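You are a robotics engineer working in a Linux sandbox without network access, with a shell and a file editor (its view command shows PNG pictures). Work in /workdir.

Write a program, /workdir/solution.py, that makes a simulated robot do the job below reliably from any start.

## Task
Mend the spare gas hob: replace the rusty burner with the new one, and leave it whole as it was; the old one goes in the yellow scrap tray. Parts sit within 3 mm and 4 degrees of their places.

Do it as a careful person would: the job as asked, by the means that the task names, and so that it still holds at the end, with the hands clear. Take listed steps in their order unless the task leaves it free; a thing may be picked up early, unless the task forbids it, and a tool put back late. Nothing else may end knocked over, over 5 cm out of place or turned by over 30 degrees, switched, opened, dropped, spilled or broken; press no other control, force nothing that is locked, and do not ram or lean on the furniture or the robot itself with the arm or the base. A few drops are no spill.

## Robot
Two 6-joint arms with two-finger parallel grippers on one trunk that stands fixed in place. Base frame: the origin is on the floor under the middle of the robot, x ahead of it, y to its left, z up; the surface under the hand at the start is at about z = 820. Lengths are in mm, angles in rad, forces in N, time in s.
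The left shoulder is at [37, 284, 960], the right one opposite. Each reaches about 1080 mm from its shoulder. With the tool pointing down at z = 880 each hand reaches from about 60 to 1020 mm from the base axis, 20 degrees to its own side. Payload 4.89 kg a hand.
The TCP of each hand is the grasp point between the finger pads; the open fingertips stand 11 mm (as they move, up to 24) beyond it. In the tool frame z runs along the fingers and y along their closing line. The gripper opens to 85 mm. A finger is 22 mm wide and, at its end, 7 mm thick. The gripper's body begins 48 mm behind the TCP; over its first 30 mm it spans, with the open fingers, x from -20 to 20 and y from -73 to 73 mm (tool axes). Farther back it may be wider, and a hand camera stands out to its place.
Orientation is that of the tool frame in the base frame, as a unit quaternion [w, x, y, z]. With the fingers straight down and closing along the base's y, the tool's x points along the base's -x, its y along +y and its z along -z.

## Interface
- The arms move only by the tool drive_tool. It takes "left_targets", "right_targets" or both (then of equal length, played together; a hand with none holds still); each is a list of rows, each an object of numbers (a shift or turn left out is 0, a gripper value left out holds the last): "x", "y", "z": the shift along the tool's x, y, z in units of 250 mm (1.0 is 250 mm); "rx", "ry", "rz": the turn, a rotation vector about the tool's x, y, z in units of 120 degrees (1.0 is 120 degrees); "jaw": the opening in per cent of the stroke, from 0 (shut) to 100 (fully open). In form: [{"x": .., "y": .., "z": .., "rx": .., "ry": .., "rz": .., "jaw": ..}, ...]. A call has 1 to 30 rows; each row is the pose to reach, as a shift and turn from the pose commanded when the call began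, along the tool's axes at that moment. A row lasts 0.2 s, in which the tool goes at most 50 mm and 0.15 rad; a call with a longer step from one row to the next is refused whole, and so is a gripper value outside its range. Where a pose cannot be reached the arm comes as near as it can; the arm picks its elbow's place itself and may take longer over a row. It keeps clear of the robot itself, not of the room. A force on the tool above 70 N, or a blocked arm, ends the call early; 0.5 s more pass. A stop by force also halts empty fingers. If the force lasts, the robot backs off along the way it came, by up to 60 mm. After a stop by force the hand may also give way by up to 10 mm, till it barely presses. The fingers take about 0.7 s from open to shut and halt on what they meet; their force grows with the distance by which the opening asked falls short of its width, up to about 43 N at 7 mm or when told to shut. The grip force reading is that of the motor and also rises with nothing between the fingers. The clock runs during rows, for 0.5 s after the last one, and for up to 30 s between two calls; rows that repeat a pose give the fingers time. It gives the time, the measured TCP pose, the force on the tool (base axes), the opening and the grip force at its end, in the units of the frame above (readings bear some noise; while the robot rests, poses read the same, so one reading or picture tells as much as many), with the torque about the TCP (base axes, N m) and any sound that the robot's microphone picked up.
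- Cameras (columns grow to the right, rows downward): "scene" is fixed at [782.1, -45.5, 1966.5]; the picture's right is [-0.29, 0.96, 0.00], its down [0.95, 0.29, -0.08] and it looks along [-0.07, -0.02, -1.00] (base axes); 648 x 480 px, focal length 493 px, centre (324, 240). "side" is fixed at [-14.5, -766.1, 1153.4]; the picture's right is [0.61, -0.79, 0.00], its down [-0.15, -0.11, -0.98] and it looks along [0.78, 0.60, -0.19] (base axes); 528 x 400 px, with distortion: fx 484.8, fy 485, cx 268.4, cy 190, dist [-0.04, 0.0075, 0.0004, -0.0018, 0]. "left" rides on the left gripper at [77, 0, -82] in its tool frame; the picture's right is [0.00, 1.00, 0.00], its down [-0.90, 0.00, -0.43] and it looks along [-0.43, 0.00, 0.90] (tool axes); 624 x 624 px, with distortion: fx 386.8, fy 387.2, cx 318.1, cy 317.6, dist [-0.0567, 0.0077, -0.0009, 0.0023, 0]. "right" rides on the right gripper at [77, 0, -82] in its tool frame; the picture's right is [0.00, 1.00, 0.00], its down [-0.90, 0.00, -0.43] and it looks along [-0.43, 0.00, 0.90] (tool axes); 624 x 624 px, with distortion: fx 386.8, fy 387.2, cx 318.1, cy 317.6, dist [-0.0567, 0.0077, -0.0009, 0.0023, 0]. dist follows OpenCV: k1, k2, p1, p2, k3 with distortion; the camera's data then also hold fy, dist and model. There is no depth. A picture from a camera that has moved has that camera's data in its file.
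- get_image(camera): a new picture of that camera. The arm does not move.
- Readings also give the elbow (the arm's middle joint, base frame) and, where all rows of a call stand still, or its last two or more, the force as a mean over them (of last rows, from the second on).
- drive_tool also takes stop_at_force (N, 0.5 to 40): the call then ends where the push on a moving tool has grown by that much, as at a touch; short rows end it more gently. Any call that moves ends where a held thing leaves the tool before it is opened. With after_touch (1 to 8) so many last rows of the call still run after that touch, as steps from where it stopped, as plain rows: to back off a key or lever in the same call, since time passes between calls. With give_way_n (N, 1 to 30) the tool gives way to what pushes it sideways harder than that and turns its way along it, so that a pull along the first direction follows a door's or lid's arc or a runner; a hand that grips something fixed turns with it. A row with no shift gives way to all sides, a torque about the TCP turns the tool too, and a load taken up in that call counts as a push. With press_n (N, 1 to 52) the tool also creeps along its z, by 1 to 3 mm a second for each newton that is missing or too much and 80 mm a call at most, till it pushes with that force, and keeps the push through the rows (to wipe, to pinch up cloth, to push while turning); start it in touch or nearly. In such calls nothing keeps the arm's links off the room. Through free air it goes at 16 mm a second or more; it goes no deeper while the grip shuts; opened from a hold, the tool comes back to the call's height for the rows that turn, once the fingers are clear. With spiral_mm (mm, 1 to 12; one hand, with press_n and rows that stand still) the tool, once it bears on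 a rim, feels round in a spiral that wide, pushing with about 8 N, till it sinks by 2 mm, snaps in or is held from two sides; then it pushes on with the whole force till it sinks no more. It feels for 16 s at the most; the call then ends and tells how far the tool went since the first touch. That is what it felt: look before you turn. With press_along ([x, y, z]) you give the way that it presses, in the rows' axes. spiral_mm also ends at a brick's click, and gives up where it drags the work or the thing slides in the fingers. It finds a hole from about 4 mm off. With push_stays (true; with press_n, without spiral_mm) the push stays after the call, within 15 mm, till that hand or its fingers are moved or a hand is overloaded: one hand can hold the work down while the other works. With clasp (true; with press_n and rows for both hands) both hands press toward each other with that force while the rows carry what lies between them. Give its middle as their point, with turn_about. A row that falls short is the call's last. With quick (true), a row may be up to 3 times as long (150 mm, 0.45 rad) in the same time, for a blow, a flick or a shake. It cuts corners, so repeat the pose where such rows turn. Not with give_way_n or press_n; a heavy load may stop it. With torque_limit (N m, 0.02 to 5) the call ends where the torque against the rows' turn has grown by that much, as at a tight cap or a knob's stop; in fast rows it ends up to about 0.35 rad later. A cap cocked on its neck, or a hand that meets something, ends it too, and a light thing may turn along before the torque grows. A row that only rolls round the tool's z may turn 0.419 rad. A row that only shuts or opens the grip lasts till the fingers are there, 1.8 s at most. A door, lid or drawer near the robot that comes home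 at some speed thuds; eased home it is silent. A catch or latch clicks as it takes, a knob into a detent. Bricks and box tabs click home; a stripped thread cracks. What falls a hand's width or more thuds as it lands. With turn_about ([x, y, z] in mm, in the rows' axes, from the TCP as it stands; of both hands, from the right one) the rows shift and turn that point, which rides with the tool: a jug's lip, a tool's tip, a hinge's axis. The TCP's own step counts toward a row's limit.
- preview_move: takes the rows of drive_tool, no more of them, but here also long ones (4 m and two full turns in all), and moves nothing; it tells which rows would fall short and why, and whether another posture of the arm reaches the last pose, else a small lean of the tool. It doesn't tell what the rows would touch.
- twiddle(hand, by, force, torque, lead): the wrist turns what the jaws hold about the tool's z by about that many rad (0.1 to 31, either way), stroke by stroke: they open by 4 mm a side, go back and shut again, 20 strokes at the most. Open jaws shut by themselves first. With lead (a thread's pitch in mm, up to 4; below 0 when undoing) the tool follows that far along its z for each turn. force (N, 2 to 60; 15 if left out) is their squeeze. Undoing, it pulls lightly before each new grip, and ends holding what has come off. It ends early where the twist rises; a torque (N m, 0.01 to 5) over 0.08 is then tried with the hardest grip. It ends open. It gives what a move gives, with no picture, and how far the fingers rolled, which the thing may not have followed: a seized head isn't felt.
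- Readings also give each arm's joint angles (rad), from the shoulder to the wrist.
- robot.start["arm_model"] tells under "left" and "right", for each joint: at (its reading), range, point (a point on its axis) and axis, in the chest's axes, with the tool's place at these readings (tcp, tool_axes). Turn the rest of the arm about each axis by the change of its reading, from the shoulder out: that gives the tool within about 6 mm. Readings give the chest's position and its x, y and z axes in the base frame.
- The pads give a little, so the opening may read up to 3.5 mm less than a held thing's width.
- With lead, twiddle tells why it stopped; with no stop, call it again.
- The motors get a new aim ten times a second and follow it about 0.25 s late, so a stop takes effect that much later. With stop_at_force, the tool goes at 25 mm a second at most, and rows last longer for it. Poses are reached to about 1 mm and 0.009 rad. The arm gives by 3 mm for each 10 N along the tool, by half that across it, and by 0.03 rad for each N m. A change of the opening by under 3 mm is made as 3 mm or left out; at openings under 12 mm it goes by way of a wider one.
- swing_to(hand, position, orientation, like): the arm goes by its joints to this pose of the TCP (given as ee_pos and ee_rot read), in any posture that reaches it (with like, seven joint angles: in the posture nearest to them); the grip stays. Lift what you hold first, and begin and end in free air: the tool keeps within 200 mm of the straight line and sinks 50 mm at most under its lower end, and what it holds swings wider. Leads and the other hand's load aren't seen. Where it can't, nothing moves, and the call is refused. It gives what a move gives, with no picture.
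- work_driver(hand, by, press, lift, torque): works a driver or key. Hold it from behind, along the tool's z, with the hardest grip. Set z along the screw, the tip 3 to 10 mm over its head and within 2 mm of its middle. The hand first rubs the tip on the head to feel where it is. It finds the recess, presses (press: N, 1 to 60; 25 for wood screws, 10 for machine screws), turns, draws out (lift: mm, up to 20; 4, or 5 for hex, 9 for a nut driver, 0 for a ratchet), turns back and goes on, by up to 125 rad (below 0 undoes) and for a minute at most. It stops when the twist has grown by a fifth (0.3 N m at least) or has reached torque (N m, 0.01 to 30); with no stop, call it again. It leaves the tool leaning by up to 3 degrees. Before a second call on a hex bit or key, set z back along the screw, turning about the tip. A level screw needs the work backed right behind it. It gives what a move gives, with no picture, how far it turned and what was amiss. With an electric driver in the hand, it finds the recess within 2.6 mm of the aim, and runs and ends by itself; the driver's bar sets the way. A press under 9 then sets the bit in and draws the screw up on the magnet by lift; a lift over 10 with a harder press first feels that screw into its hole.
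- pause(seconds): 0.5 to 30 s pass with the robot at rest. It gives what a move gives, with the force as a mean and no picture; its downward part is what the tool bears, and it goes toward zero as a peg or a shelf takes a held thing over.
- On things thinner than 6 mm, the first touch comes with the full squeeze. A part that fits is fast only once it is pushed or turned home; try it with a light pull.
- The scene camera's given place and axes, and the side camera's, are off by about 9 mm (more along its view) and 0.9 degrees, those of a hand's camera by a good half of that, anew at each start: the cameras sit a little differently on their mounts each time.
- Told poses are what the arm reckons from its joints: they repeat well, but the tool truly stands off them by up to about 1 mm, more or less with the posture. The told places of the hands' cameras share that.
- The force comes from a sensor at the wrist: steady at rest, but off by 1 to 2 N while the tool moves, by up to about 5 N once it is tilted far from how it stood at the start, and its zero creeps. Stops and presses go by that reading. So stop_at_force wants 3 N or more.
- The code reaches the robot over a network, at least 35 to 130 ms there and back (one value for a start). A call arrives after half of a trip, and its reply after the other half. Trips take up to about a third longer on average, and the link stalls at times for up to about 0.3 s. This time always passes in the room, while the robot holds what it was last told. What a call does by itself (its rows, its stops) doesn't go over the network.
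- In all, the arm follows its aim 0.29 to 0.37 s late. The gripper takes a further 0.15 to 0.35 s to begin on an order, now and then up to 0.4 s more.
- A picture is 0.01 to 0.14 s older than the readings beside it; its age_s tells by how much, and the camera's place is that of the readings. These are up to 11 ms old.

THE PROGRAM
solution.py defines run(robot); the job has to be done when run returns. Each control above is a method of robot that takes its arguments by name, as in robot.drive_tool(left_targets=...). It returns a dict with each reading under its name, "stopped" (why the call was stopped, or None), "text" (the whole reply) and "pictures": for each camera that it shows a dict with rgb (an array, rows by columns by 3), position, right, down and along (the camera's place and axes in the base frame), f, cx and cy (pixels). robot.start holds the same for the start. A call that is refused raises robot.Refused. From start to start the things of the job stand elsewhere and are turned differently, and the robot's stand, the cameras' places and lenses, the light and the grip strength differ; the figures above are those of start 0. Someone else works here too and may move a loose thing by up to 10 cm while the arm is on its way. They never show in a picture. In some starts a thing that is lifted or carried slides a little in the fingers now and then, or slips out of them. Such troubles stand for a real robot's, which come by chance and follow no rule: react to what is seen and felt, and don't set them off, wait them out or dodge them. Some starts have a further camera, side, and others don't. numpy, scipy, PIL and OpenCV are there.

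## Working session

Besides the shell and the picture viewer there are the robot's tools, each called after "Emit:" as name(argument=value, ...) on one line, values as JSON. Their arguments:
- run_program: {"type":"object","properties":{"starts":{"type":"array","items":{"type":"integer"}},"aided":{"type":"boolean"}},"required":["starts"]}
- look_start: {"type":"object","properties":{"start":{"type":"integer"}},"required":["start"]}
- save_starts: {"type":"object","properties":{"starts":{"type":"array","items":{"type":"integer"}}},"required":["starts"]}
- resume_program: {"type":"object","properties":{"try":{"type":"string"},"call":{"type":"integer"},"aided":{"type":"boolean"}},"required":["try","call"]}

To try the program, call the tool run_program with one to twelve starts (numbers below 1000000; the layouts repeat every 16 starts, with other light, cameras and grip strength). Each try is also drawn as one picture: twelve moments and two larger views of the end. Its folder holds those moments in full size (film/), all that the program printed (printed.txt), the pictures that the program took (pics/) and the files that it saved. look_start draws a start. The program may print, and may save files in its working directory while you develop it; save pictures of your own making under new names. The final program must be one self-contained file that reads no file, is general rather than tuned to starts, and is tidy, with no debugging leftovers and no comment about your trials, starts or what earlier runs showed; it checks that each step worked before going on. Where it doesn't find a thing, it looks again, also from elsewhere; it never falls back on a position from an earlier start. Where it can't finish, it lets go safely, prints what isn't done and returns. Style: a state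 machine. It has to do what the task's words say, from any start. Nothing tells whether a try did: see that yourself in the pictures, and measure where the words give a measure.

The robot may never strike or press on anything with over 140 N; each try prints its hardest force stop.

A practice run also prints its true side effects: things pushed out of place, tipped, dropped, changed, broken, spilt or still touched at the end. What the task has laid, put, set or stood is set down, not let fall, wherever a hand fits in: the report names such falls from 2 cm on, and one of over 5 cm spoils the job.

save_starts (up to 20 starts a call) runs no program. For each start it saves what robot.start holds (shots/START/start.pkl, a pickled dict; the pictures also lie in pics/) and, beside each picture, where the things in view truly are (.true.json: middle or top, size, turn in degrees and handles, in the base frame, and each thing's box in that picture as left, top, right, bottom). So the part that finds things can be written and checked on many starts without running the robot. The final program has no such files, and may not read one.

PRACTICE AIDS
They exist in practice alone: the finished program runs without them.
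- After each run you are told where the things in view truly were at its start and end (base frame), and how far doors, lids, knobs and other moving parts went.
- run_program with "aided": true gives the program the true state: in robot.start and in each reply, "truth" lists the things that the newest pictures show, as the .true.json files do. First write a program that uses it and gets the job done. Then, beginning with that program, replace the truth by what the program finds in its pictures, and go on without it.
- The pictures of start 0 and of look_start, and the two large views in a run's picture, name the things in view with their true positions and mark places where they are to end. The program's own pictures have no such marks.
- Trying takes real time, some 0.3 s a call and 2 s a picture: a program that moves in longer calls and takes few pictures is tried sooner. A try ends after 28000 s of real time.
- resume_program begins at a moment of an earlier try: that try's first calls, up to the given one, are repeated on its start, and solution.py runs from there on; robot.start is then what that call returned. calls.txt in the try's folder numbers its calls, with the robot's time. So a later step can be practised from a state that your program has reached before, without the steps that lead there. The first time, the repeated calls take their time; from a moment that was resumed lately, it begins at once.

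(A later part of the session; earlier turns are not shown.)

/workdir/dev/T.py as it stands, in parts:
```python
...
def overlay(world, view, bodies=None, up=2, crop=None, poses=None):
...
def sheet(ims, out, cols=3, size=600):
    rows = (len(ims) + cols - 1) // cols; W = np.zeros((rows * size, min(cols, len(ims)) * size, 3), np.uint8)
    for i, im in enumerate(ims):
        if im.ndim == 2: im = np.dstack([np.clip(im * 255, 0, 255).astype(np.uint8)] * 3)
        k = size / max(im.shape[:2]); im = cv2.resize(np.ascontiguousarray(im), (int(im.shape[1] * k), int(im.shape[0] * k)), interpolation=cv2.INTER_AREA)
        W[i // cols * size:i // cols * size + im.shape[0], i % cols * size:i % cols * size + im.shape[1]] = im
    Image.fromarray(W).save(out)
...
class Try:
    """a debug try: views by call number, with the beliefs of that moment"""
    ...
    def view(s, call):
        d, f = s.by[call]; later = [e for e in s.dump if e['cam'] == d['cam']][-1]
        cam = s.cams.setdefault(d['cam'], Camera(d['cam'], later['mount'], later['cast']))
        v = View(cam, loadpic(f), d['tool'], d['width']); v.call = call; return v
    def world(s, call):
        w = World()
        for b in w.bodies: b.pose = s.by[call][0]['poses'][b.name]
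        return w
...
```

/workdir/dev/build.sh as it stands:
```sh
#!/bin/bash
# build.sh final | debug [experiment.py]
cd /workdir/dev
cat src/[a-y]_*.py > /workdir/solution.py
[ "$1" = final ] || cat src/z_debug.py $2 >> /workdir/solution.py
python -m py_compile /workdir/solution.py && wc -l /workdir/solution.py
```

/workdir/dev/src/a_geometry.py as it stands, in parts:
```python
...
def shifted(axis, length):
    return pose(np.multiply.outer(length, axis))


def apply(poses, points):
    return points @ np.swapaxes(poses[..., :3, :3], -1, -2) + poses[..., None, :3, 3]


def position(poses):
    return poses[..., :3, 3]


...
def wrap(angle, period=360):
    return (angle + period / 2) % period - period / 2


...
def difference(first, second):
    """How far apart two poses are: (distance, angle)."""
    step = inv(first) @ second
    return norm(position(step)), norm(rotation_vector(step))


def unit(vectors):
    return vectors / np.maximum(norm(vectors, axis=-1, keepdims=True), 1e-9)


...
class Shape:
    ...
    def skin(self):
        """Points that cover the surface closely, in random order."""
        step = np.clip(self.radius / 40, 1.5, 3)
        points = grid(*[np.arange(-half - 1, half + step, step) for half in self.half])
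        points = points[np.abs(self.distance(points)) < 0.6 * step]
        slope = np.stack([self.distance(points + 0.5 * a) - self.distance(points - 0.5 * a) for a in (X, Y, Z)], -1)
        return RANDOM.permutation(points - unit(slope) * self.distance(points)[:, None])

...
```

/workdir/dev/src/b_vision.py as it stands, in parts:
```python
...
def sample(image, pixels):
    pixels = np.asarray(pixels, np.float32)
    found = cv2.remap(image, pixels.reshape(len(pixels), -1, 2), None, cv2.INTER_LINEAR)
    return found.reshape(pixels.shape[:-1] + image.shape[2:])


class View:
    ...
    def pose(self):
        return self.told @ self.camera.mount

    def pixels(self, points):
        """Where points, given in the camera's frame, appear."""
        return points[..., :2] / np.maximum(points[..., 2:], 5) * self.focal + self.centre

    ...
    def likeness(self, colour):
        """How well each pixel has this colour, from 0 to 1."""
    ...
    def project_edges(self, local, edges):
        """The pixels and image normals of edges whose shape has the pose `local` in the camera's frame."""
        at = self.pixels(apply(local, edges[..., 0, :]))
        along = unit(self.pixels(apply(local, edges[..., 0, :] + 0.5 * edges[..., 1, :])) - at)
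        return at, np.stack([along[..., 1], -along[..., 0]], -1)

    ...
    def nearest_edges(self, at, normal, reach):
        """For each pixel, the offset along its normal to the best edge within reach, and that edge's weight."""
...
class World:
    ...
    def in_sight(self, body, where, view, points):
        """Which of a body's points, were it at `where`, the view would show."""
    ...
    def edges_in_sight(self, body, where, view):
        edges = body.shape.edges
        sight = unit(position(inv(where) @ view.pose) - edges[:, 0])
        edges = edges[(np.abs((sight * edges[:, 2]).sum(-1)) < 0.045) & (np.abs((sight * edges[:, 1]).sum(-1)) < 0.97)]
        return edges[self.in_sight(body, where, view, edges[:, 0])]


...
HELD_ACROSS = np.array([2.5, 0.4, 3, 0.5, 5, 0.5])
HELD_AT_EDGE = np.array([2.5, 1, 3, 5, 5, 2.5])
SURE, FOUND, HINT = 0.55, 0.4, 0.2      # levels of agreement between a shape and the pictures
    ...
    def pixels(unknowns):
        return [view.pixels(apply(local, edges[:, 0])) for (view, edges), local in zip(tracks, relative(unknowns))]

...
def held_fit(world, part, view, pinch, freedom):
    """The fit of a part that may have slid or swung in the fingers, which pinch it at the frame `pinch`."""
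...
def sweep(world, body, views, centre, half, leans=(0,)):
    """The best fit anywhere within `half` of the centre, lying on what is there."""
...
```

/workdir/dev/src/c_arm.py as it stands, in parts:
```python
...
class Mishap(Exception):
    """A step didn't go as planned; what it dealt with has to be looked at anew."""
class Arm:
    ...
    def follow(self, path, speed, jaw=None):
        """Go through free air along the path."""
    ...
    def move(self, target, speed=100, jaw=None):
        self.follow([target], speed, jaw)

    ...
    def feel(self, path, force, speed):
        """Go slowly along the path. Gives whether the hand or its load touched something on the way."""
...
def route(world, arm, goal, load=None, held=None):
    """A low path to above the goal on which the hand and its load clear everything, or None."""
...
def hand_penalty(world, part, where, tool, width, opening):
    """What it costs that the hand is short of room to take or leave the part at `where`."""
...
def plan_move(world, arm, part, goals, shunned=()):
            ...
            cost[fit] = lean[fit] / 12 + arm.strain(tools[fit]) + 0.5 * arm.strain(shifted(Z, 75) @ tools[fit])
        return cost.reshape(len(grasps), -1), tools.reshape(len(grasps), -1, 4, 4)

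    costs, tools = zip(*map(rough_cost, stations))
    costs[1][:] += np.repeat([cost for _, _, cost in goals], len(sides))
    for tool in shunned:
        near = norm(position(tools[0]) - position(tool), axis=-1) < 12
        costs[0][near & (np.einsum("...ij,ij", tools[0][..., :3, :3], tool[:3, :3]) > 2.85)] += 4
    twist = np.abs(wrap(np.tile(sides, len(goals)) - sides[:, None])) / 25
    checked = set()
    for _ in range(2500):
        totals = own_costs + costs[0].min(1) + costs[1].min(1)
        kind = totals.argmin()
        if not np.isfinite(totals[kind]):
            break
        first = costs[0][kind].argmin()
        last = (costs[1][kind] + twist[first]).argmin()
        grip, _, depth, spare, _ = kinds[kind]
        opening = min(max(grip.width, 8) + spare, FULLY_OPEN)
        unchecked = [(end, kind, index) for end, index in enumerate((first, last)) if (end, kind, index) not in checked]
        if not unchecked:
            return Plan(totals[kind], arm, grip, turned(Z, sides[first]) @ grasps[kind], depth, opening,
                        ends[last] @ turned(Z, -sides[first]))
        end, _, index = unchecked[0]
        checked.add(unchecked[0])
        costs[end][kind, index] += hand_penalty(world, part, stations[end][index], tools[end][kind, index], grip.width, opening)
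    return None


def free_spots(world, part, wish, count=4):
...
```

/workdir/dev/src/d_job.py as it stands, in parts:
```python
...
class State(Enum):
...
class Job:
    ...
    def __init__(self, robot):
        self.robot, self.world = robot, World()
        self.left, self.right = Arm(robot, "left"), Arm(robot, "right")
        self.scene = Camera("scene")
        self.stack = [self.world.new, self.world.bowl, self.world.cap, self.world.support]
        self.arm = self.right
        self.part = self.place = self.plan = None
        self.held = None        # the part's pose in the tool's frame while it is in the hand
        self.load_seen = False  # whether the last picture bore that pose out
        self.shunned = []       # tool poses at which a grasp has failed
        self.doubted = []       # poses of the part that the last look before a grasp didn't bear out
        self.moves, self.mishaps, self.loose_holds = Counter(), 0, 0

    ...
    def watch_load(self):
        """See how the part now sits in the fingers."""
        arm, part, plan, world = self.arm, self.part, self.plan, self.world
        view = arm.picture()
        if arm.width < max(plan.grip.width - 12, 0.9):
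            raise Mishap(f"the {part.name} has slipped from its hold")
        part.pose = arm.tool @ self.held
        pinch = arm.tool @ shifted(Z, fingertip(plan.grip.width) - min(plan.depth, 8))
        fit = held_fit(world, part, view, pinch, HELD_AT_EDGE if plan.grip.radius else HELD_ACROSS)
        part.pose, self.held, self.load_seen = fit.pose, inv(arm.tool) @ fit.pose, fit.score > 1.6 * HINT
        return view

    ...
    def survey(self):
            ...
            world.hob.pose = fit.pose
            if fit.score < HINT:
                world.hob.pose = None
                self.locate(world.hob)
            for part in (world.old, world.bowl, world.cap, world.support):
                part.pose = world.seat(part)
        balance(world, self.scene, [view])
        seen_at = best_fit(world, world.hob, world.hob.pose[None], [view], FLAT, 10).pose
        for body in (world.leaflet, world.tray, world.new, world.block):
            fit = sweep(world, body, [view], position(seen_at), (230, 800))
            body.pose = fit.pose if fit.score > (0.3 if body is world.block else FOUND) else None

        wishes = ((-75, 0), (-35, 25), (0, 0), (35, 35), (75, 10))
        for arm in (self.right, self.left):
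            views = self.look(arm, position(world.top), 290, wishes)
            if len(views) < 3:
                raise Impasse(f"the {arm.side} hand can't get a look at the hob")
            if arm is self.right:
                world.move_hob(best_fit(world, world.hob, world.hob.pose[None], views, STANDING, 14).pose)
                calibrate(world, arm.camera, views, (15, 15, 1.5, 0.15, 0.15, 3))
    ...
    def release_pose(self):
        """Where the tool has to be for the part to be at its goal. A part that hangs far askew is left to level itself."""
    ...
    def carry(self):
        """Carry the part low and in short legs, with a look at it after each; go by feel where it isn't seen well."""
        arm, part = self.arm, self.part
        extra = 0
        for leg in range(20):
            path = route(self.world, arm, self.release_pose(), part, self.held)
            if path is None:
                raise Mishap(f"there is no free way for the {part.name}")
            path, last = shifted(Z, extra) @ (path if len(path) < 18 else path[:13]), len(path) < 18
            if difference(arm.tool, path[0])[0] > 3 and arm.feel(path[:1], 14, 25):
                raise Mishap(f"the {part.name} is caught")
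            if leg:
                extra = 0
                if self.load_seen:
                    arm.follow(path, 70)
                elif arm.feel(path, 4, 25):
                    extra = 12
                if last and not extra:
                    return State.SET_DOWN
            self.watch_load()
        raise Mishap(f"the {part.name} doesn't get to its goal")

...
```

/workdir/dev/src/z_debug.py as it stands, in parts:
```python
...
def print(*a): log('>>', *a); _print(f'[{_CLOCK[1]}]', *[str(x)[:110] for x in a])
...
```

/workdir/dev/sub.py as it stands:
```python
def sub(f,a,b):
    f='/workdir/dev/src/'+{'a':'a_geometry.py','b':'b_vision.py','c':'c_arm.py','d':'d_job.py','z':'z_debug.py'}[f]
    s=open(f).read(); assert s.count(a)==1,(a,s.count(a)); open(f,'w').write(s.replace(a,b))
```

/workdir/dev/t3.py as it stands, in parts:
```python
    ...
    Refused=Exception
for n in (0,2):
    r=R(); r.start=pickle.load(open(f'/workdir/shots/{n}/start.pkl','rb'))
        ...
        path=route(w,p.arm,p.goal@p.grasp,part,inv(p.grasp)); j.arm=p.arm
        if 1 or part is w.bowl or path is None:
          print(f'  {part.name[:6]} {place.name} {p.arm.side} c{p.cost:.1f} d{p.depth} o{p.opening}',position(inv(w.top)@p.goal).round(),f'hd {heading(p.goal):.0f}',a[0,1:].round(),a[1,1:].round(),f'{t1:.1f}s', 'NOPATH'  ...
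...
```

```bash
cd /workdir/dev; awk -F'[][|]' '$2>=43 && $2<=215' ../runs/019_start29/log.txt | grep -v "track gas" | sed 's/  */ /g' | cut -c1-175; cat > v1.py <<'EOF'
from T import *
ims=[]
t=Try('019_start29')
for c in t.by:
    if 60<c<192: print(c, end=' ')
for c in (91,100,109,145,150,173):
    if c not in t.by: c=min(t.by,key=lambda k:abs(k-c))
    w=t.world(c); v=t.view(c); ims.append(overlay(w,v,[w.support,w.tray,w.leaflet],up=1))
sheet(ims,'v.png',3,400)
EOF
python v1.py
```

```text
[47|78s|11] fit pan suppo n1 v[47] 0.57 [801. -49.2 914.9] tilt 0.2
[47|78s|11] hover pan suppo [801. -49.2 914.9] tilt 0.2 hd 0.1 | err [ 0. 0.8 -0.1] ttilt 0 tyaw 0.0
[51|85s|11] feel False [-0.1 -0.3 0.2]
[52|87s|11] grasped w 54.8 [-0.3 0. 0.2]
[53|90s|12] feel False [-0.4 0.3 -0.3]
[55|91s|12] load pan suppo [800.9 -49.3 942.8] tilt 0.8 hd 0.3 | err [-0.1 0.7 -0.2] ttilt 0 tyaw 0.0 slid [ 0.4 -0.4 0. ] [ 0.3 -0.3 -0.6] w 54.8 0.52
[58|96s|13] load pan suppo [ 804.2 -166.1 956. ] tilt 0.5 hd 0.3 | err [ 0.2 -0.1 -0. ] ttilt 0 tyaw 0.0 slid [ 0.5 -0.1 -0.1] [ 0.1 -0.3 -0.5] w 54.8 0.56
[61|101s|14] load pan suppo [ 807.7 -280.1 930.8] tilt 0.5 hd -0.0 | err [-0.3 0.9 -1.2] ttilt 1 tyaw 0.0 slid [ 0.4 -0.1 -0.2] [ 0.3 0.5 -0.4] w 54.3 0.60
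[64|105s|14] load pan suppo [ 811.2 -390.1 898.4] tilt 0.5 hd 0.0 | err [ 0.2 0.9 -0.6] ttilt 1 tyaw 0.0 slid [ 0.3 -0.3 -0.1] [ 0.1 0.5 -0.5] w 54.3 0.58
[65|109s|14] >> carry: stopped in row 13 (right hand): the held thing left the tool; the commanded pose is now the measured one
[74|122s|14] fit pan suppo n1 v[71, 74] 0.04 [ 815.2 -530.1 840.1] tilt 5.1
[74|122s|15] fit pan suppo n5400 v[71, 74] 0.20 [ 836.2 -486.8 837.7] tilt 18.0
[81|132s|18] fit pan suppo n117600 v[78, 81] 0.78 [ 842.3 -479.2 840. ] tilt 0.3
[88|144s|19] fit pan suppo n1 v[85, 88] 0.76 [ 842.1 -479.4 840.3] tilt 0.3
[88|144s|19] located pan suppo [ 842.1 -479.4 840.3] tilt 0.2 hd -10.1 | err [0.1 0.6 0.3] ttilt 0 tyaw -10.0
[94|153s|19] fit scrap tra n1 v[91, 94] 0.84 [ 690.8 -359.6 833.6] tilt 0.3
[94|153s|19] located scrap tra [ 690.8 -359.6 833.6] tilt 0.3 hd 0.1 | err [-0.2 0.4 -1.4] ttilt 0 tyaw 0.0
[94|153s|19] TASK pan support -> ASIDE right cost 7.1 depth 17 open 72 goal [ 14. -485.2 -54.1] tilt 0 hd 0 [-18. 0. 0. -37.] [-24. 0. -0. -21.]
[97|158s|19] fit pan suppo n1 v[97] 0.66 [ 842.1 -479.6 840.2] tilt 0.3
[97|158s|19] hover pan suppo [ 842.1 -479.6 840.2] tilt 0.3 hd -10.1 | err [0.1 0.4 0.2] ttilt 0 tyaw -10.0
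[99|162s|19] feel False [-0.5 0.2 -0.3]
[103|168s|19] grasped w 54.8 [-0.1 0. -0.2]
[104|171s|20] feel False [0. 0.1 0.2]
[106|172s|20] load pan suppo [ 842.9 -479.3 883. ] tilt 0.4 hd -10.0 | err [-0.1 -0.3 0. ] ttilt 0 tyaw -10.0 slid [-0.4 0.9 -0.2] [-0.2 0.1 -0.4] w 54.8 0.59
[109|177s|20] load pan suppo [ 808.5 -527. 871.6] tilt 44.9 hd 1.0 | err [ 20.5 -14. -23.4] ttilt 38 tyaw 17.0 slid [-3.5 1.3 3.4] [ 0.2 45.3 -0.9] w 52.4 0.20
[113|183s|20] >> set_down: stopped in row 5 (right hand): the held thing left the tool; the commanded pose is now the measured one
[122|196s|21] fit pan suppo n1 v[119, 122] 0.03 [ 812.4 -525.5 904.3] tilt 48.0
[122|196s|22] fit pan suppo n5400 v[119, 122] 0.14 [ 777.5 -460.9 886.4] tilt 35.3
[129|206s|25] fit pan suppo n117600 v[126, 129] 0.70 [ 750.4 -476.6 856.3] tilt 9.8
[136|220s|25] fit pan suppo n1 v[133, 136] 0.67 [ 750.3 -476.6 856.6] tilt 9.8
[136|220s|26] fit pan suppo n5400 v[133, 136] 0.67 [ 750.3 -476.6 856.6] tilt 9.8
[136|220s|26] located pan suppo [ 750.3 -476.6 856.6] tilt 9.8 hd -43.6 | err [-0.7 0.4 -0.4] ttilt 10 tyaw 47.0
[142|229s|27] fit scrap tra n1 v[139, 142] 0.80 [ 690.7 -359.2 833.6] tilt 0.3
[142|229s|27] located scrap tra [ 690.7 -359.2 833.6] tilt 0.3 hd 0.1 | err [-0.3 0.8 -1.4] ttilt 0 tyaw 0.0
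[142|229s|27] TASK pan support -> ASIDE right cost 7.8 depth 17 open 72 goal [ 14. -484.9 -54.1] tilt 0 hd 0 [-13. -7. 7. 15.] [-16. 0. -0. 61.]
[145|233s|27] fit pan suppo n1 v[145] 0.66 [ 750.6 -476.4 856.7] tilt 9.7
[145|233s|27] hover pan suppo [ 750.6 -476.4 856.7] tilt 9.7 hd -43.6 | err [-0.4 0.6 -0.3] ttilt 10 tyaw 47.0
[148|238s|27] feel False [-0.4 -0. 0.2]
[149|240s|27] grasped w 54.8 [-0.4 0. 0.2]
[150|242s|27] feel False [ 0.6 -0.3 -0. ]
[152|243s|28] load pan suppo [ 750.8 -476.9 871.7] tilt 9.6 hd -43.6 | err [-0.2 0.1 -0.3] ttilt 10 tyaw 47.0 slid [-0. -0.3 0.4] [-0.1 -0.1 -0.1] w 54.8 0.58
[153|247s|28] >> carry: stopped in row 10 (right hand): the force on the tool passed its limit at 83 N (the readings are from after the stop); the commanded pose is now the me
[155|250s|28] feel True [-0.3 0.6 72.5]
[164|264s|28] fit pan suppo n1 v[161, 164] 0.06 [ 786.1 -497.9 879.9] tilt 2.3
[164|264s|29] fit pan suppo n5400 v[161, 164] 0.70 [ 760.6 -500.5 855.7] tilt 9.2
[164|264s|29] located pan suppo [ 760.6 -500.5 855.7] tilt 9.2 hd -28.1 | err [-0.4 0.5 -0.3] ttilt 9 tyaw 62.0
[170|273s|29] fit scrap tra n1 v[167, 170] 0.81 [ 690.6 -359.2 833.3] tilt 0.2
[170|273s|29] located scrap tra [ 690.6 -359.2 833.3] tilt 0.2 hd 0.1 | err [-0.4 0.8 -1.7] ttilt 0 tyaw 0.0
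[170|273s|29] TASK pan support -> ASIDE right cost 8.0 depth 17 open 72 goal [ 14. -484.9 -54.1] tilt 0 hd 0 [-24. -7. 6. 42.] [-21. 0. -0. 66.]
[173|277s|29] fit pan suppo n1 v[173] 0.67 [ 760.5 -500.8 855.6] tilt 9.4
[173|277s|29] hover pan suppo [ 760.5 -500.8 855.6] tilt 9.4 hd -28.2 | err [-0.5 0.2 -0.4] ttilt 9 tyaw 62.0
[176|282s|29] feel False [-0.7 0. -0.3]
[178|286s|29] grasped w 54.8 [-0.5 0. 0.3]
[179|288s|30] feel False [ 0.2 0. -0.7]
[181|289s|30] load pan suppo [ 759.8 -498.6 872.4] tilt 9.2 hd -28.7 | err [-0.2 0.4 -0.6] ttilt 10 tyaw 62.0 slid [0.3 2.5 0.4] [0.3 0.3 0.5] w 54.8 0.68
[182|291s|30] >> carry: stopped in row 7 (right hand): the held thing left the tool; the commanded pose is now the measured one
[190|303s|30] fit pan suppo n1 v[187, 190] 0.03 [ 768.4 -558.2 845.8] tilt 4.5
[190|303s|31] fit pan suppo n5400 v[187, 190] 0.09 [ 770.8 -575.9 872.5] tilt 69.4
[197|313s|35] fit pan suppo n117600 v[194, 197] 0.72 [ 696.7 -591.1 839.7] tilt 0.2
[204|326s|35] fit pan suppo n1 v[201, 204] 0.76 [ 696.2 -591. 840.1] tilt 0.3
[204|326s|35] located pan suppo [ 696.2 -591. 840.1] tilt 0.2 hd 29.3 | err [-0.8 -0. 0.1] ttilt 0 tyaw 119.0
[210|335s|36] fit scrap tra n1 v[207, 210] 0.83 [ 690.9 -359.1 833.4] tilt 0.2
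[210|335s|36] located scrap tra [ 690.9 -359.1 833.4] tilt 0.2 hd 0.1 | err [-0.1 0.9 -1.6] ttilt 0 tyaw 0.0
[210|335s|38] TASK flame cap -> ASIDE right cost 5.6 depth 3 open 71 goal [-98. -92.3 8.2] tilt 0 hd 0 [17. 0. -0. -2.] [12. 0. -0. 3.]
[213|341s|38] fit flame cap n1 v[213] 0.73 [801.3 -49.4 911. ] tilt 0.1
[213|341s|38] hover flame cap [801.3 -49.4 911. ] tilt 0.1 hd 0.2 | err [0.3 0.6 0. ] ttilt 0 tyaw 0.0
61 64 71 74 78 81 85 88 91 94 97 106 109 119 122 126 129 133 136 139 142 145 152 161 164 167 170 173 181 187 190 Traceback (most recent call last):
    m, n = a.shape[-2:]
    ^^^^
ValueError: not enough values to unpack (expected 2, got 0)

During handling of the above exception, another exception occurred:

Traceback (most recent call last):
  File "/workdir/dev/v1.py", line 8, in <module>
    w=t.world(c); v=t.view(c); ims.append(overlay(w,v,[w.support,w.tray,w.leaflet],up=1))
                                          ~~~~~~~^^^^^^^^^^^^^^^^^^^^^^^^^^^^^^^^^^^^^^^
  File "/workdir/dev/T.py", line 23, in overlay
    e = world.edges_in_sight(b, P, view)
  File "ALL", line 596, in edges_in_sight
numpy.linalg.LinAlgError: 0-dimensional array given. Array must be at least two-dimensional
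```

View /workdir/dev/v.png

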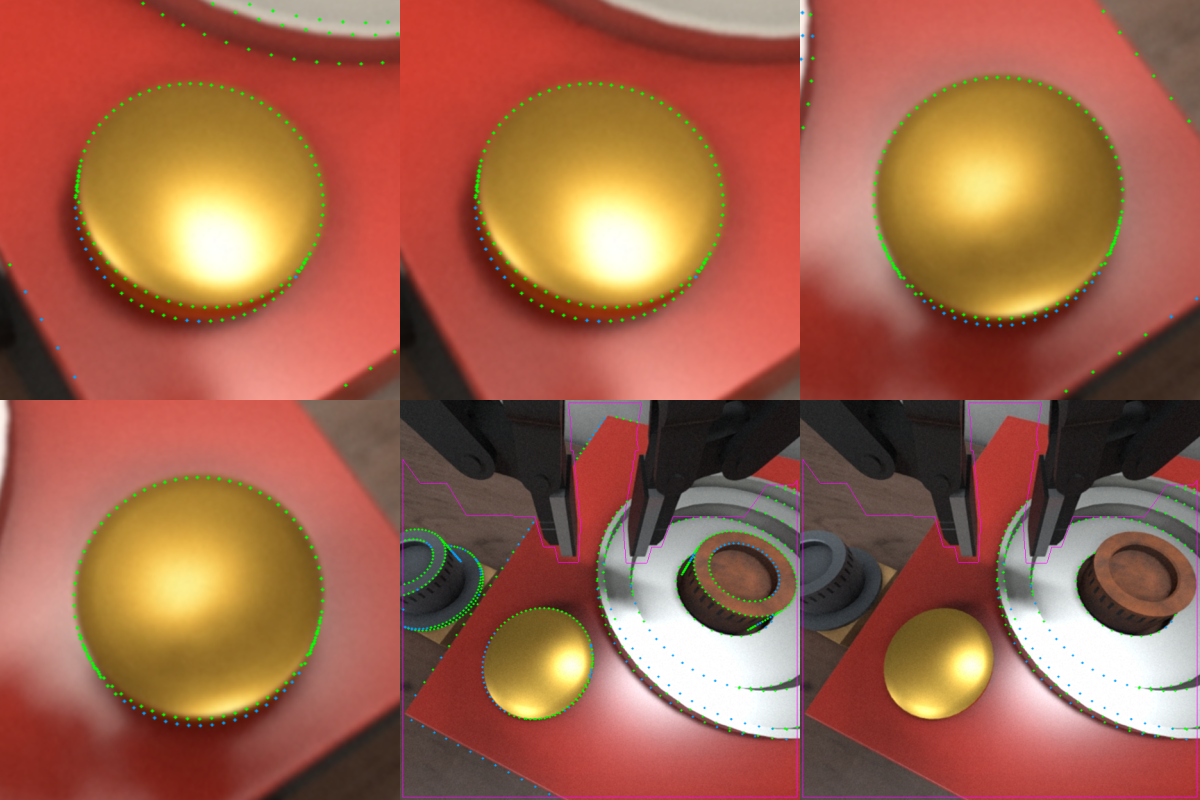

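```bash
cd /workdir/dev; grep -h "fit leaflet" ../runs/01[89]*/log.txt | sed 's/  */ /g' | cut -c1-100; cat > v1.py <<'EOF'
from T import *
ims=[]
t=Try('019_start29')
c0=min(t.by); w=t.world(64); w.leaflet.pose=pose((880,-470,953))
v=t.view(c0); ims.append(overlay(w,v,[w.leaflet],up=2,crop=((800,-400,900),380)))
for c in (71,91,109,152,167):
    w=t.world(c); w.leaflet.pose=pose((880,-470,953)); v=t.view(c); ims.append(overlay(w,v,[w.leaflet],up=1))
sheet(ims,'v.png',3,450)
EOF
python v1.py
```

```text
[4|6s|2] fit leaflet n32752 v[4] 0.70 [ 889.6 -424.3 949.6] tilt 0.1
[3|5s|2] fit leaflet n33072 v[3] 0.62 [ 889.8 -465.7 951.6] tilt 0.2
[3|5s|2] fit leaflet n33120 v[3] 0.62 [ 915.9 -573.5 954.5] tilt 0.0
[3|5s|2] fit leaflet n32896 v[3] 0.62 [ 963.5 -589.2 952.3] tilt 0.1
[3|4s|2] fit leaflet n32752 v[3] 0.64 [ 929.1 -454.1 953.3] tilt 0.1
[3|4s|2] fit leaflet n32816 v[3] 0.65 [ 898. -426.7 951.6] tilt 0.1
[3|5s|2] fit leaflet n33104 v[3] 0.62 [ 889.5 -465.7 951.4] tilt 0.1
[3|5s|2] fit leaflet n32752 v[3] 0.42 [ 881.2 -459.9 951.8] tilt 0.1
[3|4s|2] fit leaflet n32752 v[3] 0.67 [ 883.4 -462.2 953.1] tilt 0.1
[3|4s|2] fit leaflet n32912 v[3] 0.48 [ 899.1 -561.9 949.9] tilt 0.2
[3|5s|2] fit leaflet n32752 v[3] 0.38 [ 892.8 -482.9 951.6] tilt 0.2
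[3|5s|2] fit leaflet n32384 v[3] 0.59 [ 900.7 -424.3 954.3] tilt 0.1
[3|4s|2] fit leaflet n32816 v[3] 0.71 [ 930. -475.5 954.3] tilt 0.1
[3|5s|2] fit leaflet n32752 v[3] 0.46 [ 888.7 -550.1 953.7] tilt 0.2
```

View /workdir/dev/v.png

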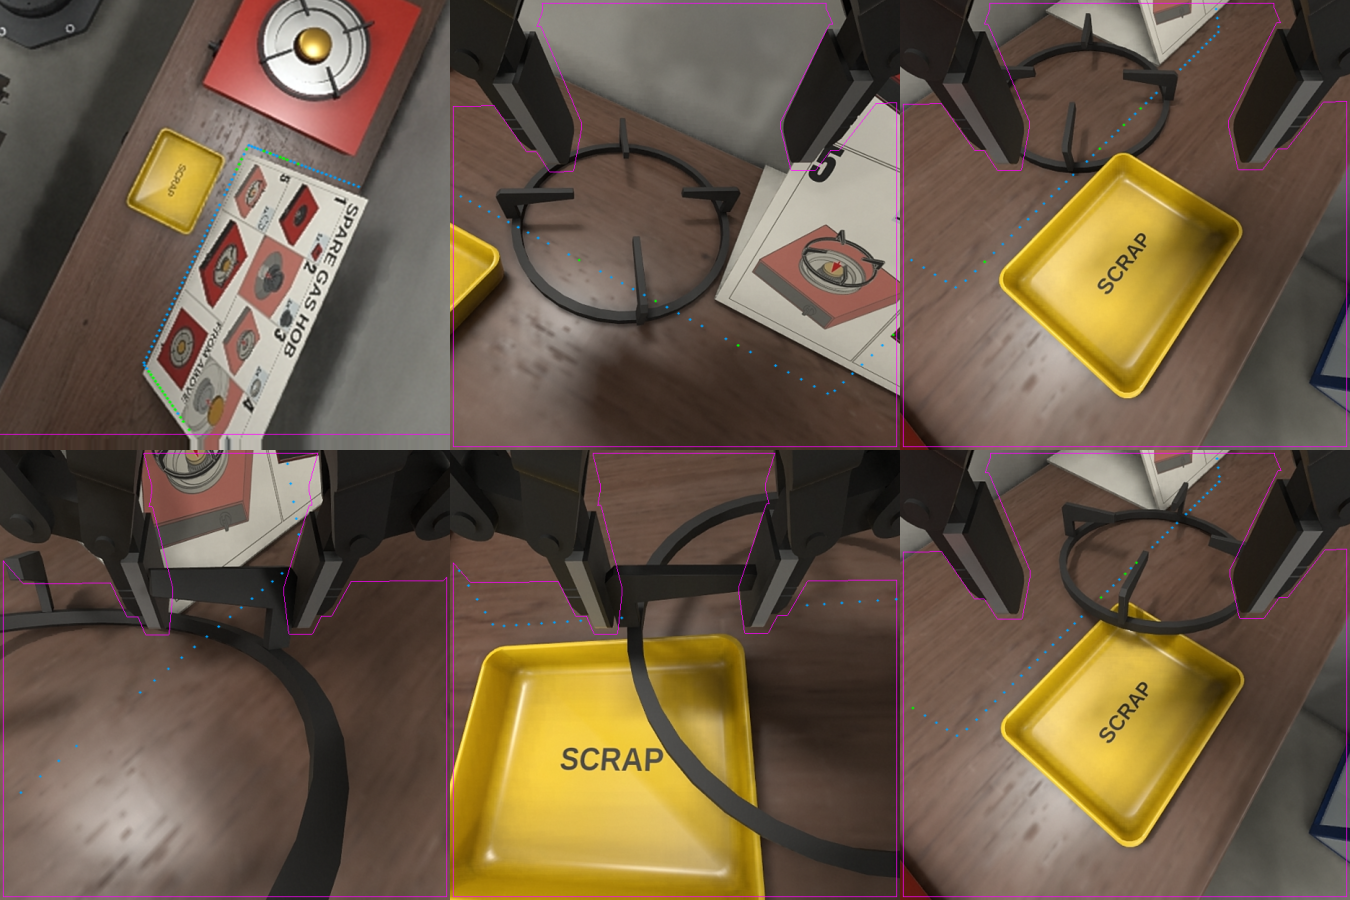

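```bash
cd /workdir/dev; grep -h "     leaflet" ../runs/01[89]*/log.txt | sed 's/  */ /g' | cut -c1-130; cat > v2.py <<'EOF'
from T import *
import re
ims=[]
for d in sorted(glob.glob('/workdir/runs/01[89]_*')):
    t=Try(os.path.basename(d)); c0=min(t.by); c1=sorted(t.by)[1]; w=t.world(c1); v=t.view(c0); v.camera.mount=pose()
    for b in (w.leaflet,w.tray,w.new,w.block): b.pose=None
    H=position(w.hob.pose)
    f=sweep(w,w.leaflet,[v],H,(230,800)); g=sweep(w,w.leaflet,[v],H+(0,450,0),(230,350))
    e=w.edges_in_sight(w.leaflet,f.pose,v); local=inv(v.pose)@f.pose
    o,wt=v.nearest_edges(*v.project_edges(local,e),2.5)
    p=w.leaflet.shape.skin[:150][w.in_sight(w.leaflet,f.pose,v,w.leaflet.shape.skin[:150])]
    print(d[-12:],f'{f.score:.2f} false {g.score:.2f} edges {(np.minimum(wt*1.5,1)*np.exp(-(o/1.5)**2)).mean():.2f} colour {sample(v.likeness("paper"),v.pixels(apply(local,p))).mean():.2f}',v.camera.cast)
    if f.score<0.5: ims.append(overlay(w,v,[w.leaflet],up=2,crop=(position(f.pose),300),poses=[f.pose]))
sheet(ims[:4],'v.png',2,450)
EOF
python v2.py
```

```text
[43|70s|11] leaflet [ 883.7 -422.5 951.9] tilt 0.1 hd -2.2 | err [ 1.7 1.5 -1.1] ttilt 0 tyaw -2.0
[42|68s|12] leaflet [ 880.8 -468. 953.2] tilt 0.1 hd 0.0
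[41|67s|11] leaflet [ 890.6 -563.4 953.4] tilt 0.0 hd 2.6
[41|68s|11] leaflet [ 986. -584.5 953.7] tilt 0.1 hd 0.3
[42|67s|11] leaflet [ 892.2 -435.6 951.8] tilt 0.1 hd -1.7 | err [ 5.2 -0.6 -1.2] ttilt 0 tyaw -2.0
[42|69s|11] leaflet [ 884.1 -432. 953.4] tilt 0.1 hd 1.8 | err [1.1 3. 0.4] ttilt 0 tyaw 2.0
[42|67s|11] leaflet [ 880.3 -468. 952.8] tilt 0.3 hd 0.0
[42|68s|10] leaflet [ 897.1 -444.9 954.2] tilt 0.2 hd 3.4
[42|70s|10] leaflet [ 877. -476.1 954. ] tilt 0.2 hd -0.7
[41|67s|10] leaflet [ 900.2 -559. 952.3] tilt 0.4 hd 0.3
[42|68s|10] leaflet: None
[42|71s|10] leaflet [ 877. -430.2 953.6] tilt 0.1 hd 0.5 | err [-6. -3.2 0.6] ttilt 0 tyaw 1.0
[41|65s|10] leaflet [ 925.9 -495.5 952.4] tilt 0.2 hd -2.1
[41|65s|10] leaflet [ 879.7 -562. 951.9] tilt 0.3 hd 5.7
s/018_start0 0.66 false 0.09 edges 0.93 colour 0.65 [0. 0.]
/018_start13 0.62 false 0.23 edges 0.86 colour 0.68 [0. 0.]
/018_start17 0.62 false 0.22 edges 0.80 colour 0.78 [0. 0.]
/018_start18 0.65 false 0.13 edges 0.87 colour 0.71 [0. 0.]
s/018_start6 0.67 false 0.11 edges 0.87 colour 0.75 [0. 0.]
s/018_start7 0.75 false 0.22 edges 0.94 colour 0.82 [0. 0.]
/019_start13 0.67 false 0.28 edges 0.87 colour 0.78 [0. 0.]
/019_start26 0.54 false 0.16 edges 0.85 colour 0.52 [0. 0.]
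/019_start27 0.69 false 0.17 edges 0.94 colour 0.69 [0. 0.]
/019_start28 0.46 false 0.19 edges 0.65 colour 0.65 [0. 0.]
/019_start29 0.60 false 0.16 edges 0.95 colour 0.54 [0. 0.]
/019_start30 0.60 false 0.17 edges 0.88 colour 0.60 [0. 0.]
/019_start31 0.75 false 0.31 edges 0.96 colour 0.78 [0. 0.]
/019_start33 0.67 false 0.10 edges 0.89 colour 0.74 [0. 0.]
```

View /workdir/dev/v.png

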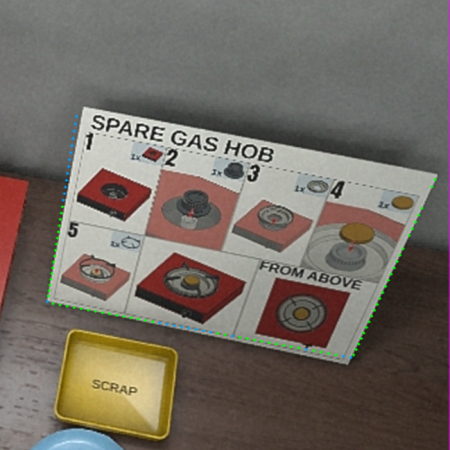

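```bash
cd /workdir/dev; cat > p5.py <<'EOF'
from sub import sub
sub('d', '''        for body in (world.leaflet, world.tray, world.new, world.block):
            fit = sweep(world, body, [view], position(seen_at), (230, 800))
            body.pose = fit.pose if fit.score > (0.3 if body is world.block else FOUND) else None
''', '''        for body, least in ((world.leaflet, HINT), (world.tray, FOUND), (world.new, FOUND), (world.block, 1.5 * HINT)):
            fit = sweep(world, body, [view], position(seen_at), (230, 800))
            body.pose = fit.pose if fit.score > least else None
''')
sub('d', '''        self.load_seen = False  # whether the last picture bore that pose out
''', '')
sub('d', '''        fit = held_fit(world, part, view, pinch, HELD_AT_EDGE if plan.grip.radius else HELD_ACROSS)
        part.pose, self.held, self.load_seen = fit.pose, inv(arm.tool) @ fit.pose, fit.score > 1.6 * HINT
''', '''        part.pose = held_fit(world, part, view, pinch, HELD_AT_EDGE if plan.grip.radius else HELD_ACROSS).pose
        self.held = inv(arm.tool) @ part.pose
''')
sub('d', '''        """Carry the part low and in short legs, with a look at it after each; go by feel where it isn't seen well."""
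        arm, part = self.arm, self.part
        extra = 0
        for leg in range(20):
            path = route(self.world, arm, self.release_pose(), part, self.held)
            if path is None:
                raise Mishap(f"there is no free way for the {part.name}")
            path, last = shifted(Z, extra) @ (path if len(path) < 18 else path[:13]), len(path) < 18
            if difference(arm.tool, path[0])[0] > 3 and arm.feel(path[:1], 14, 25):
                raise Mishap(f"the {part.name} is caught")
            if leg:
                extra = 0
                if self.load_seen:
                    arm.follow(path, 70)
                elif arm.feel(path, 4, 25):
                    extra = 12
                if last and not extra:
                    return State.SET_DOWN
            self.watch_load()
''', '''        """Carry the part low and in short legs, with a look at it after each. After a touch, back off and go higher."""
        arm, part = self.arm, self.part
        extra = 0
        for leg in range(20):
            path = route(self.world, arm, self.release_pose(), part, self.held)
            if path is None:
                raise Mishap(f"there is no free way for the {part.name}")
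            path, last = shifted(Z, extra) @ (path if len(path) < 18 else path[:13]), len(path) < 18
            if difference(arm.tool, path[0])[0] > 3 and arm.feel(path[:1], 14, 25):
                raise Mishap(f"the {part.name} is caught")
            extra = 12 if leg and arm.feel(path, 5, 25) else 0
            if extra:
                arm.move(shifted(unit(position(path[0]) - position(arm.tool)), 6) @ arm.tool, 25)
            elif leg and last:
                return State.SET_DOWN
            self.watch_load()
''')
sub('c', '''    twist = np.abs(wrap(np.tile(sides, len(goals)) - sides[:, None])) / 25
    checked = set()
    for _ in range(2500):
        totals = own_costs + costs[0].min(1) + costs[1].min(1)
        kind = totals.argmin()
        if not np.isfinite(totals[kind]):
            break
        first = costs[0][kind].argmin()
        last = (costs[1][kind] + twist[first]).argmin()
''', '''    twist = np.abs(wrap(np.tile(sides, len(goals)) - sides[:, None])) / 10

    def pair_costs(kind):
        return own_costs[kind] + costs[0][kind][:, None] + costs[1][kind] + twist

    totals, checked = np.array([pair_costs(kind).min() for kind in range(len(kinds))]), set()
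    for _ in range(2500):
        kind = totals.argmin()
        if not np.isfinite(totals[kind]):
            break
        first, last = np.unravel_index(pair_costs(kind).argmin(), twist.shape)
''')
sub('c', '''grip.width, opening)
    return None
''', '''grip.width, opening)
        totals[kind] = pair_costs(kind).min()
    return None
''')
EOF
python p5.py; ./build.sh debug; sed -i 's/for n in (0,2):/for n in range(16):/; s/if 1 or part is w.bowl or path is None:/if n in (2,12) or path is None or abs(heading(p.goal))>1 and part not in (w.old,w.new):/' t3.py; timeout 570 python t3.py 2>&1 | cut -c1-150
```

```text
1646 /workdir/solution.py
== 0 [801. -50.] new [ 84.  298.  -46.6]
== 1 [ 801. -150.] new [-161.   206.   -46.6]
== 2 [ 901. -150.] new [-160.   202.   -46.6]
  pan su ASIDE right c2.1 d17 o64 [-138. -512.  -54.] hd 0 [  0.  -0. -51.] [  0.  -0. -10.] 0.3s (59, 40, 1.4)
  flame  ASIDE right c11.4 d2.2 o71 [-102.   84.    8.] hd 0 [5. 1. 6.] [ 5. -0. -1.] 2.7s (15, 23, 0.1)
  drip b ASIDE right c10.0 d4.4 o25 [-102.  -88.   12.] hd 0 [ 0. -0. -4.] [0. 0. 3.] 0.6s (15, 25, 0.2)
  rusty  TRAY right c1.6 d17 o75 [-110. -310.  -42.] hd 0 [5. 1. 6.] [ 4.  2. 29.] 0.1s (35, 38, 1.5)
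  new bu SEAT right c3.8 d17 o75 [  0.   0. -14.] hd 0 [-4. -3. 33.] [   3.    4. -128.] 2.0s (55, 28, 1.5)
  drip b SEAT right c5.1 d4.4 o25 [0. 0. 0.] hd 0 [0. 0. 3.] [ 0. -0. -4.] 0.5s (15, 25, 0.2)
  flame  SEAT right c8.0 d2.2 o71 [ 0.  0. 17.] hd 0 [ 5. -0. -1.] [5. 1. 6.] 4.5s (15, 23, 0.1)
  pan su SEAT right c2.0 d17 o64 [ 0.  0. 20.] hd 0 [  0.  -0. -10.] [  0.  -0. -51.] 0.0s (59, 40, 1.5)
== 3 [801. -50.] new [-28.  233.  -40.6]
== 4 [801. -50.] new [-11.  223.  -46.6]
== 5 [ 851. -150.] new [-72.  345.  -40.6]
== 6 [801. -50.] new [ 67.  235.  -46.6]
== 7 [801. -50.] new [-65.  218.  -40.6]
== 8 [801. -50.] new [-16.  225.  -46.6]
== 9 [ 851. -100.] new [-57.  277.  -40.6]
== 10 [801. -50.] new [  6.  230.  -46.6]
== 11 [801. -50.] new [ 28.  250.  -46.6]
== 12 [ 801. -150.] new [120.  232.  -46.6]
  pan su ASIDE right c2.0 d17 o64 [-138. -509.  -54.] hd 0 [  0.  -0. -52.] [ 0. -0. -5.] 0.3s (58, 41, 1.4)
  flame  ASIDE right c5.7 d3 o71 [-98. -93.   8.] hd 0 [  0.  -0. -10.] [ 0. -0. -4.] 5.7s (15, 23, 0.1)
  drip b ASIDE right c4.9 d4.4 o25 [-98.  95.  12.] hd 0 [0. 0. 6.] [ 0. -0. -3.] 1.3s (15, 25, 0.2)
  rusty  TRAY right c0.4 d17 o75 [-110. -310.  -42.] hd 0 [  0.  -0. -25.] [0. 0. 1.] 0.3s (35, 13, 1.2)
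  new bu SEAT left c3.4 d17 o75 [  0.   0. -14.] hd 0 [ 13.  -8. -32.] [15. -0. -1.] 0.5s (28, 18, 1.1)
  drip b SEAT right c4.8 d4.4 o25 [0. 0. 0.] hd 0 [ 0. -0. -3.] [0. 0. 6.] 1.1s (15, 25, 0.2)
  flame  SEAT right c5.5 d3 o71 [ 0.  0. 17.] hd 0 [ 0. -0. -4.] [  0.  -0. -10.] 8.7s (15, 23, 0.1)
  pan su SEAT right c1.9 d17 o64 [ 0.  0. 20.] hd 0 [ 0. -0. -5.] [  0.  -0. -52.] 0.1s (58, 41, 1.4)
== 13 [801. -50.] new [  6.  200.  -40.6]
== 14 [801. -50.] new [ 54.  265.  -46.6]
== 15 [ 851. -100.] new [ 63.  287.  -46.6]
```

```bash
cd /workdir/dev; cat > p6.py <<'EOF'
from sub import sub
sub('c', '''    twist = np.abs(wrap(np.tile(sides, len(goals)) - sides[:, None])) / 10
''', '''    twist = np.abs(wrap(np.tile(sides, len(goals)) - sides[:, None])) / 10 * (part not in (world.old, world.new))
''')
sub('c', '''        costs[end][kind, index] += hand_penalty(world, part, stations[end][index], tools[end][kind, index], grip.width, opening)
''', '''        penalty = hand_penalty(world, part, stations[end][index], tools[end][kind, index], grip.width, opening)
        costs[end][kind, index] += penalty
        costs[end][kind] += 0.4 * (penalty > 0) * np.array([(end, kind, other) not in checked for other in range(len(stations[end]))])
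''')
EOF
python p6.py; ./build.sh debug; sed -i 's/for n in range(16):/for n in (2,7,12):/' t3.py; timeout 570 python t3.py 2>&1 | cut -c1-150
```

```text
1648 /workdir/solution.py
== 2 [ 901. -150.] new [-160.   202.   -46.6]
  pan su ASIDE right c2.1 d17 o64 [-138. -512.  -54.] hd 0 [  0.  -0. -51.] [  0.  -0. -10.] 0.4s (59, 41, 1.4)
  flame  ASIDE right c11.4 d2.2 o71 [-102.   84.    8.] hd 0 [5. 1. 6.] [ 5. -0. -1.] 2.5s (15, 23, 0.1)
  drip b ASIDE right c10.0 d4.4 o25 [-102.  -88.   12.] hd 0 [ 0. -0. -4.] [0. 0. 3.] 0.5s (15, 25, 0.2)
  rusty  TRAY right c1.1 d17 o75 [-110. -310.  -42.] hd -30 [5. 1. 6.] [ 5. -0. -1.] 0.1s (34, 38, 1.6)
  new bu SEAT right c3.5 d17 o75 [  0.   0. -14.] hd 135 [ 4.  3. 34.] [5. 1. 6.] 0.9s (29, 14, 1.1)
  drip b SEAT right c5.1 d4.4 o25 [0. 0. 0.] hd 0 [0. 0. 3.] [ 0. -0. -4.] 0.3s (15, 25, 0.2)
  flame  SEAT right c8.0 d2.2 o71 [ 0.  0. 17.] hd 0 [ 5. -0. -1.] [5. 1. 6.] 4.2s (15, 23, 0.1)
  pan su SEAT right c2.0 d17 o64 [ 0.  0. 20.] hd 0 [  0.  -0. -10.] [  0.  -0. -51.] 0.0s (59, 41, 1.5)
== 7 [801. -50.] new [-65.  218.  -40.6]
== 12 [ 801. -150.] new [120.  232.  -46.6]
  pan su ASIDE right c2.0 d17 o64 [-138. -509.  -54.] hd 0 [  0.  -0. -52.] [ 0. -0. -5.] 0.3s (58, 41, 1.3)
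  flame  ASIDE right c5.7 d3 o71 [-98. -92.   8.] hd 0 [  0.  -0. -10.] [ 0. -0. -4.] 5.3s (15, 23, 0.1)
  drip b ASIDE right c4.8 d4.4 o25 [-94.  96.  12.] hd 0 [0. 0. 6.] [ 0. -0. -3.] 1.0s (15, 25, 0.2)
  rusty  TRAY right c1.6 d17 o75 [-110. -310.  -42.] hd 0 [  0.  -0. -25.] [0. 0. 1.] 0.4s (35, 13, 1.2)
  new bu SEAT left c2.8 d17 o75 [  0.   0. -14.] hd -30 [15. -0. -1.] [15. -0. -1.] 0.2s (28, 19, 1.2)
  drip b SEAT right c4.8 d4.4 o25 [0. 0. 0.] hd 0 [ 0. -0. -3.] [0. 0. 6.] 0.7s (15, 25, 0.2)
  flame  SEAT right c5.5 d3 o71 [ 0.  0. 17.] hd 0 [ 0. -0. -4.] [  0.  -0. -10.] 7.4s (15, 23, 0.1)
  pan su SEAT right c1.9 d17 o64 [ 0.  0. 20.] hd 0 [ 0. -0. -5.] [  0.  -0. -52.] 0.1s (58, 41, 1.4)
```

```bash
cd /workdir/dev; python - <<'EOF'
from sub import sub
sub('c', '''        penalty = hand_penalty(world, part, stations[end][index], tools[end][kind, index], grip.width, opening)
        costs[end][kind, index] += penalty
        costs[end][kind] += 0.4 * (penalty > 0) * np.array([(end, kind, other) not in checked for other in range(len(stations[end]))])
''', '''        costs[end][kind, index] += hand_penalty(world, part, stations[end][index], tools[end][kind, index], grip.width, opening)
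''')
sub('c','range(2500)','range(5000)')
EOF
./build.sh debug; cat e1.py; awk -F'[][|]' '$2>=378 && $2<=425' ../runs/019_start29/log.txt | grep -v "track gas" | sed 's/  */ /g' | cut -c1-175
```

```text
1646 /workdir/solution.py
def EXPERIMENT(job):
    r = job.robot; arm = job.right; w = job.world
    def T():
        o = r.get_image(camera='right'); t = [t for t in o['truth'] if t['name'] == 'drip bowl'][0]; return t
    for kind, rel in (('rim', 0), ('wide', 0), ('wide', 11.25), ('rim', 0), ('rim', 5), ('wide', 5), ('rim', 11.25)):
        t = T(); c = np.array(t['centre'], float); c[2] = 895.1; yaw = wrap(t['yaw'] + 90 + rel, 22.5)
        rad, wd, tipz, op = (84, 4, 3.8, 25) if kind == 'rim' else (75.5, 21, 0.8, 40)
        g = pose(c) @ turned(Z, yaw - 90) @ pose((rad, 0, tipz - 0.5), 90 * Z) @ DOWN @ shifted(Z, - fingertip(wd))
        try:
            arm.move(g @ shifted(Z, -20), 60, op); arm.move(g, 30); arm.align(g)
            arm.set_jaw(0); o = arm.read(r.pause(seconds=1)); f0 = o['right_force'][2]; s = [kind, rel, 'w', arm.width]
            arm.move(g @ shifted(Z, -55), 40); o = arm.read(r.pause(seconds=1)); t = T(); s += ['| W', round(o['right_force'][2] - f0, 1), 'w', arm.width, 'tilt', t['tilt'], t['centre'] - c]
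            arm.follow([g @ pose((x, y, -55)) for x, y in ((30, 0), (-30, 0), (0, 30), (0, -30), (0, 0))], 70); arm.wait(3); t = T(); s += ['| w', arm.width, 'tilt', t['tilt'], t['centre'] - c]
            arm.feel(g, 8, 20)
        except Mishap as m: s += [str(m)[:60]]
        _print(*s)
        arm.set_jaw(op); arm.move(g @ shifted(Z, -20), 60)
[379|622s|60] load flame cap [ 703.5 -140.6 917.7] tilt 0.1 hd -0.1 | err [ 0.5 0.4 -0.3] ttilt 0 tyaw 0.0 slid [ 0.1 0.8 -0.2] [ 0.1 -0.1 0. ] w 53.9 0.71
[380|625s|60] >> carry: stopped in row 8 (right hand): the held thing left the tool; the commanded pose is now the measured one
[388|637s|61] fit flame cap n1 v[385, 388] 0.29 [758.2 -85. 906.9] tilt 6.3
[388|637s|61] fit flame cap n9728 v[385, 388] 0.72 [760.2 -84.4 902. ] tilt 30.1
[388|637s|61] located flame cap [760.2 -84.4 902. ] tilt 30.1 hd 0.1 | err [ 0.2 0.6 -0. ] ttilt 30 tyaw 4.0
[395|647s|62] fit drip bowl n1 v[392, 395] 0.79 [801. -49.2 894.9] tilt 0.2
[395|647s|62] located drip bowl [801. -49.2 894.8] tilt 0.1 hd -0.0 | err [ 0. 0.8 -0.2] ttilt 0 tyaw -3.0
[395|647s|80] TASK flame cap -> ASIDE right cost 4.6 depth 6 open 71 goal [-98. -92.2 8.2] tilt 0 hd 0 [ 17. -14. -5. 27.] [ 9. 12. 9. 35.]
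[399|671s|80] fit flame cap n1 v[399] 0.69 [760.4 -84.4 901.3] tilt 30.0
[399|671s|80] hover flame cap [760.4 -84.4 901.3] tilt 30.0 hd 0.2 | err [ 0.4 0.6 -0.7] ttilt 30 tyaw 4.0
[401|675s|80] feel False [-0.4 0.1 -0.4]
[404|680s|80] grasped w 53.2 [0.5 0. 0.2]
[405|682s|80] feel False [-0.1 -0.3 -0.5]
[407|684s|81] load flame cap [759.9 -84.2 930.5] tilt 30.0 hd 0.4 | err [-0.1 0.8 -0.5] ttilt 30 tyaw 4.0 slid [0.6 1. 0. ] [-0.2 0.2 0.1] w 53.2 0.63
[410|688s|81] load flame cap [ 702.2 -141.6 917.2] tilt 0.3 hd 0.2 | err [-0.8 0.4 0.2] ttilt 0 tyaw 0.0 slid [ 1. 0.9 -0. ] [-0.2 0.4 0.1] w 53.2 0.63
[412|692s|81] feel True [ 0.5 -0.2 13.8]
[421|705s|82] fit flame cap n1 v[418, 421] 0.69 [ 704.3 -141.3 902.8] tilt 0.6
[421|705s|82] located flame cap [ 704.3 -141.3 902.6] tilt 0.0 hd 0.2 | err [ 0.3 0.7 -0.4] ttilt 0 tyaw 0.0
[421|705s|84] TASK flame cap -> SEAT right cost 5.3 depth 3 open 71 goal [ 0. 0. 16.8] tilt 0 hd -0 [12. 0. 0. 3.] [17. 0. 0. -2.]
[425|713s|84] fit flame cap n1 v[425] 0.74 [ 704.3 -141.5 903. ] tilt 0.1
[425|713s|84] hover flame cap [ 704.3 -141.5 903. ] tilt 0.1 hd 0.2 | err [ 0.3 0.5 -0. ] ttilt 0 tyaw 0.0
```

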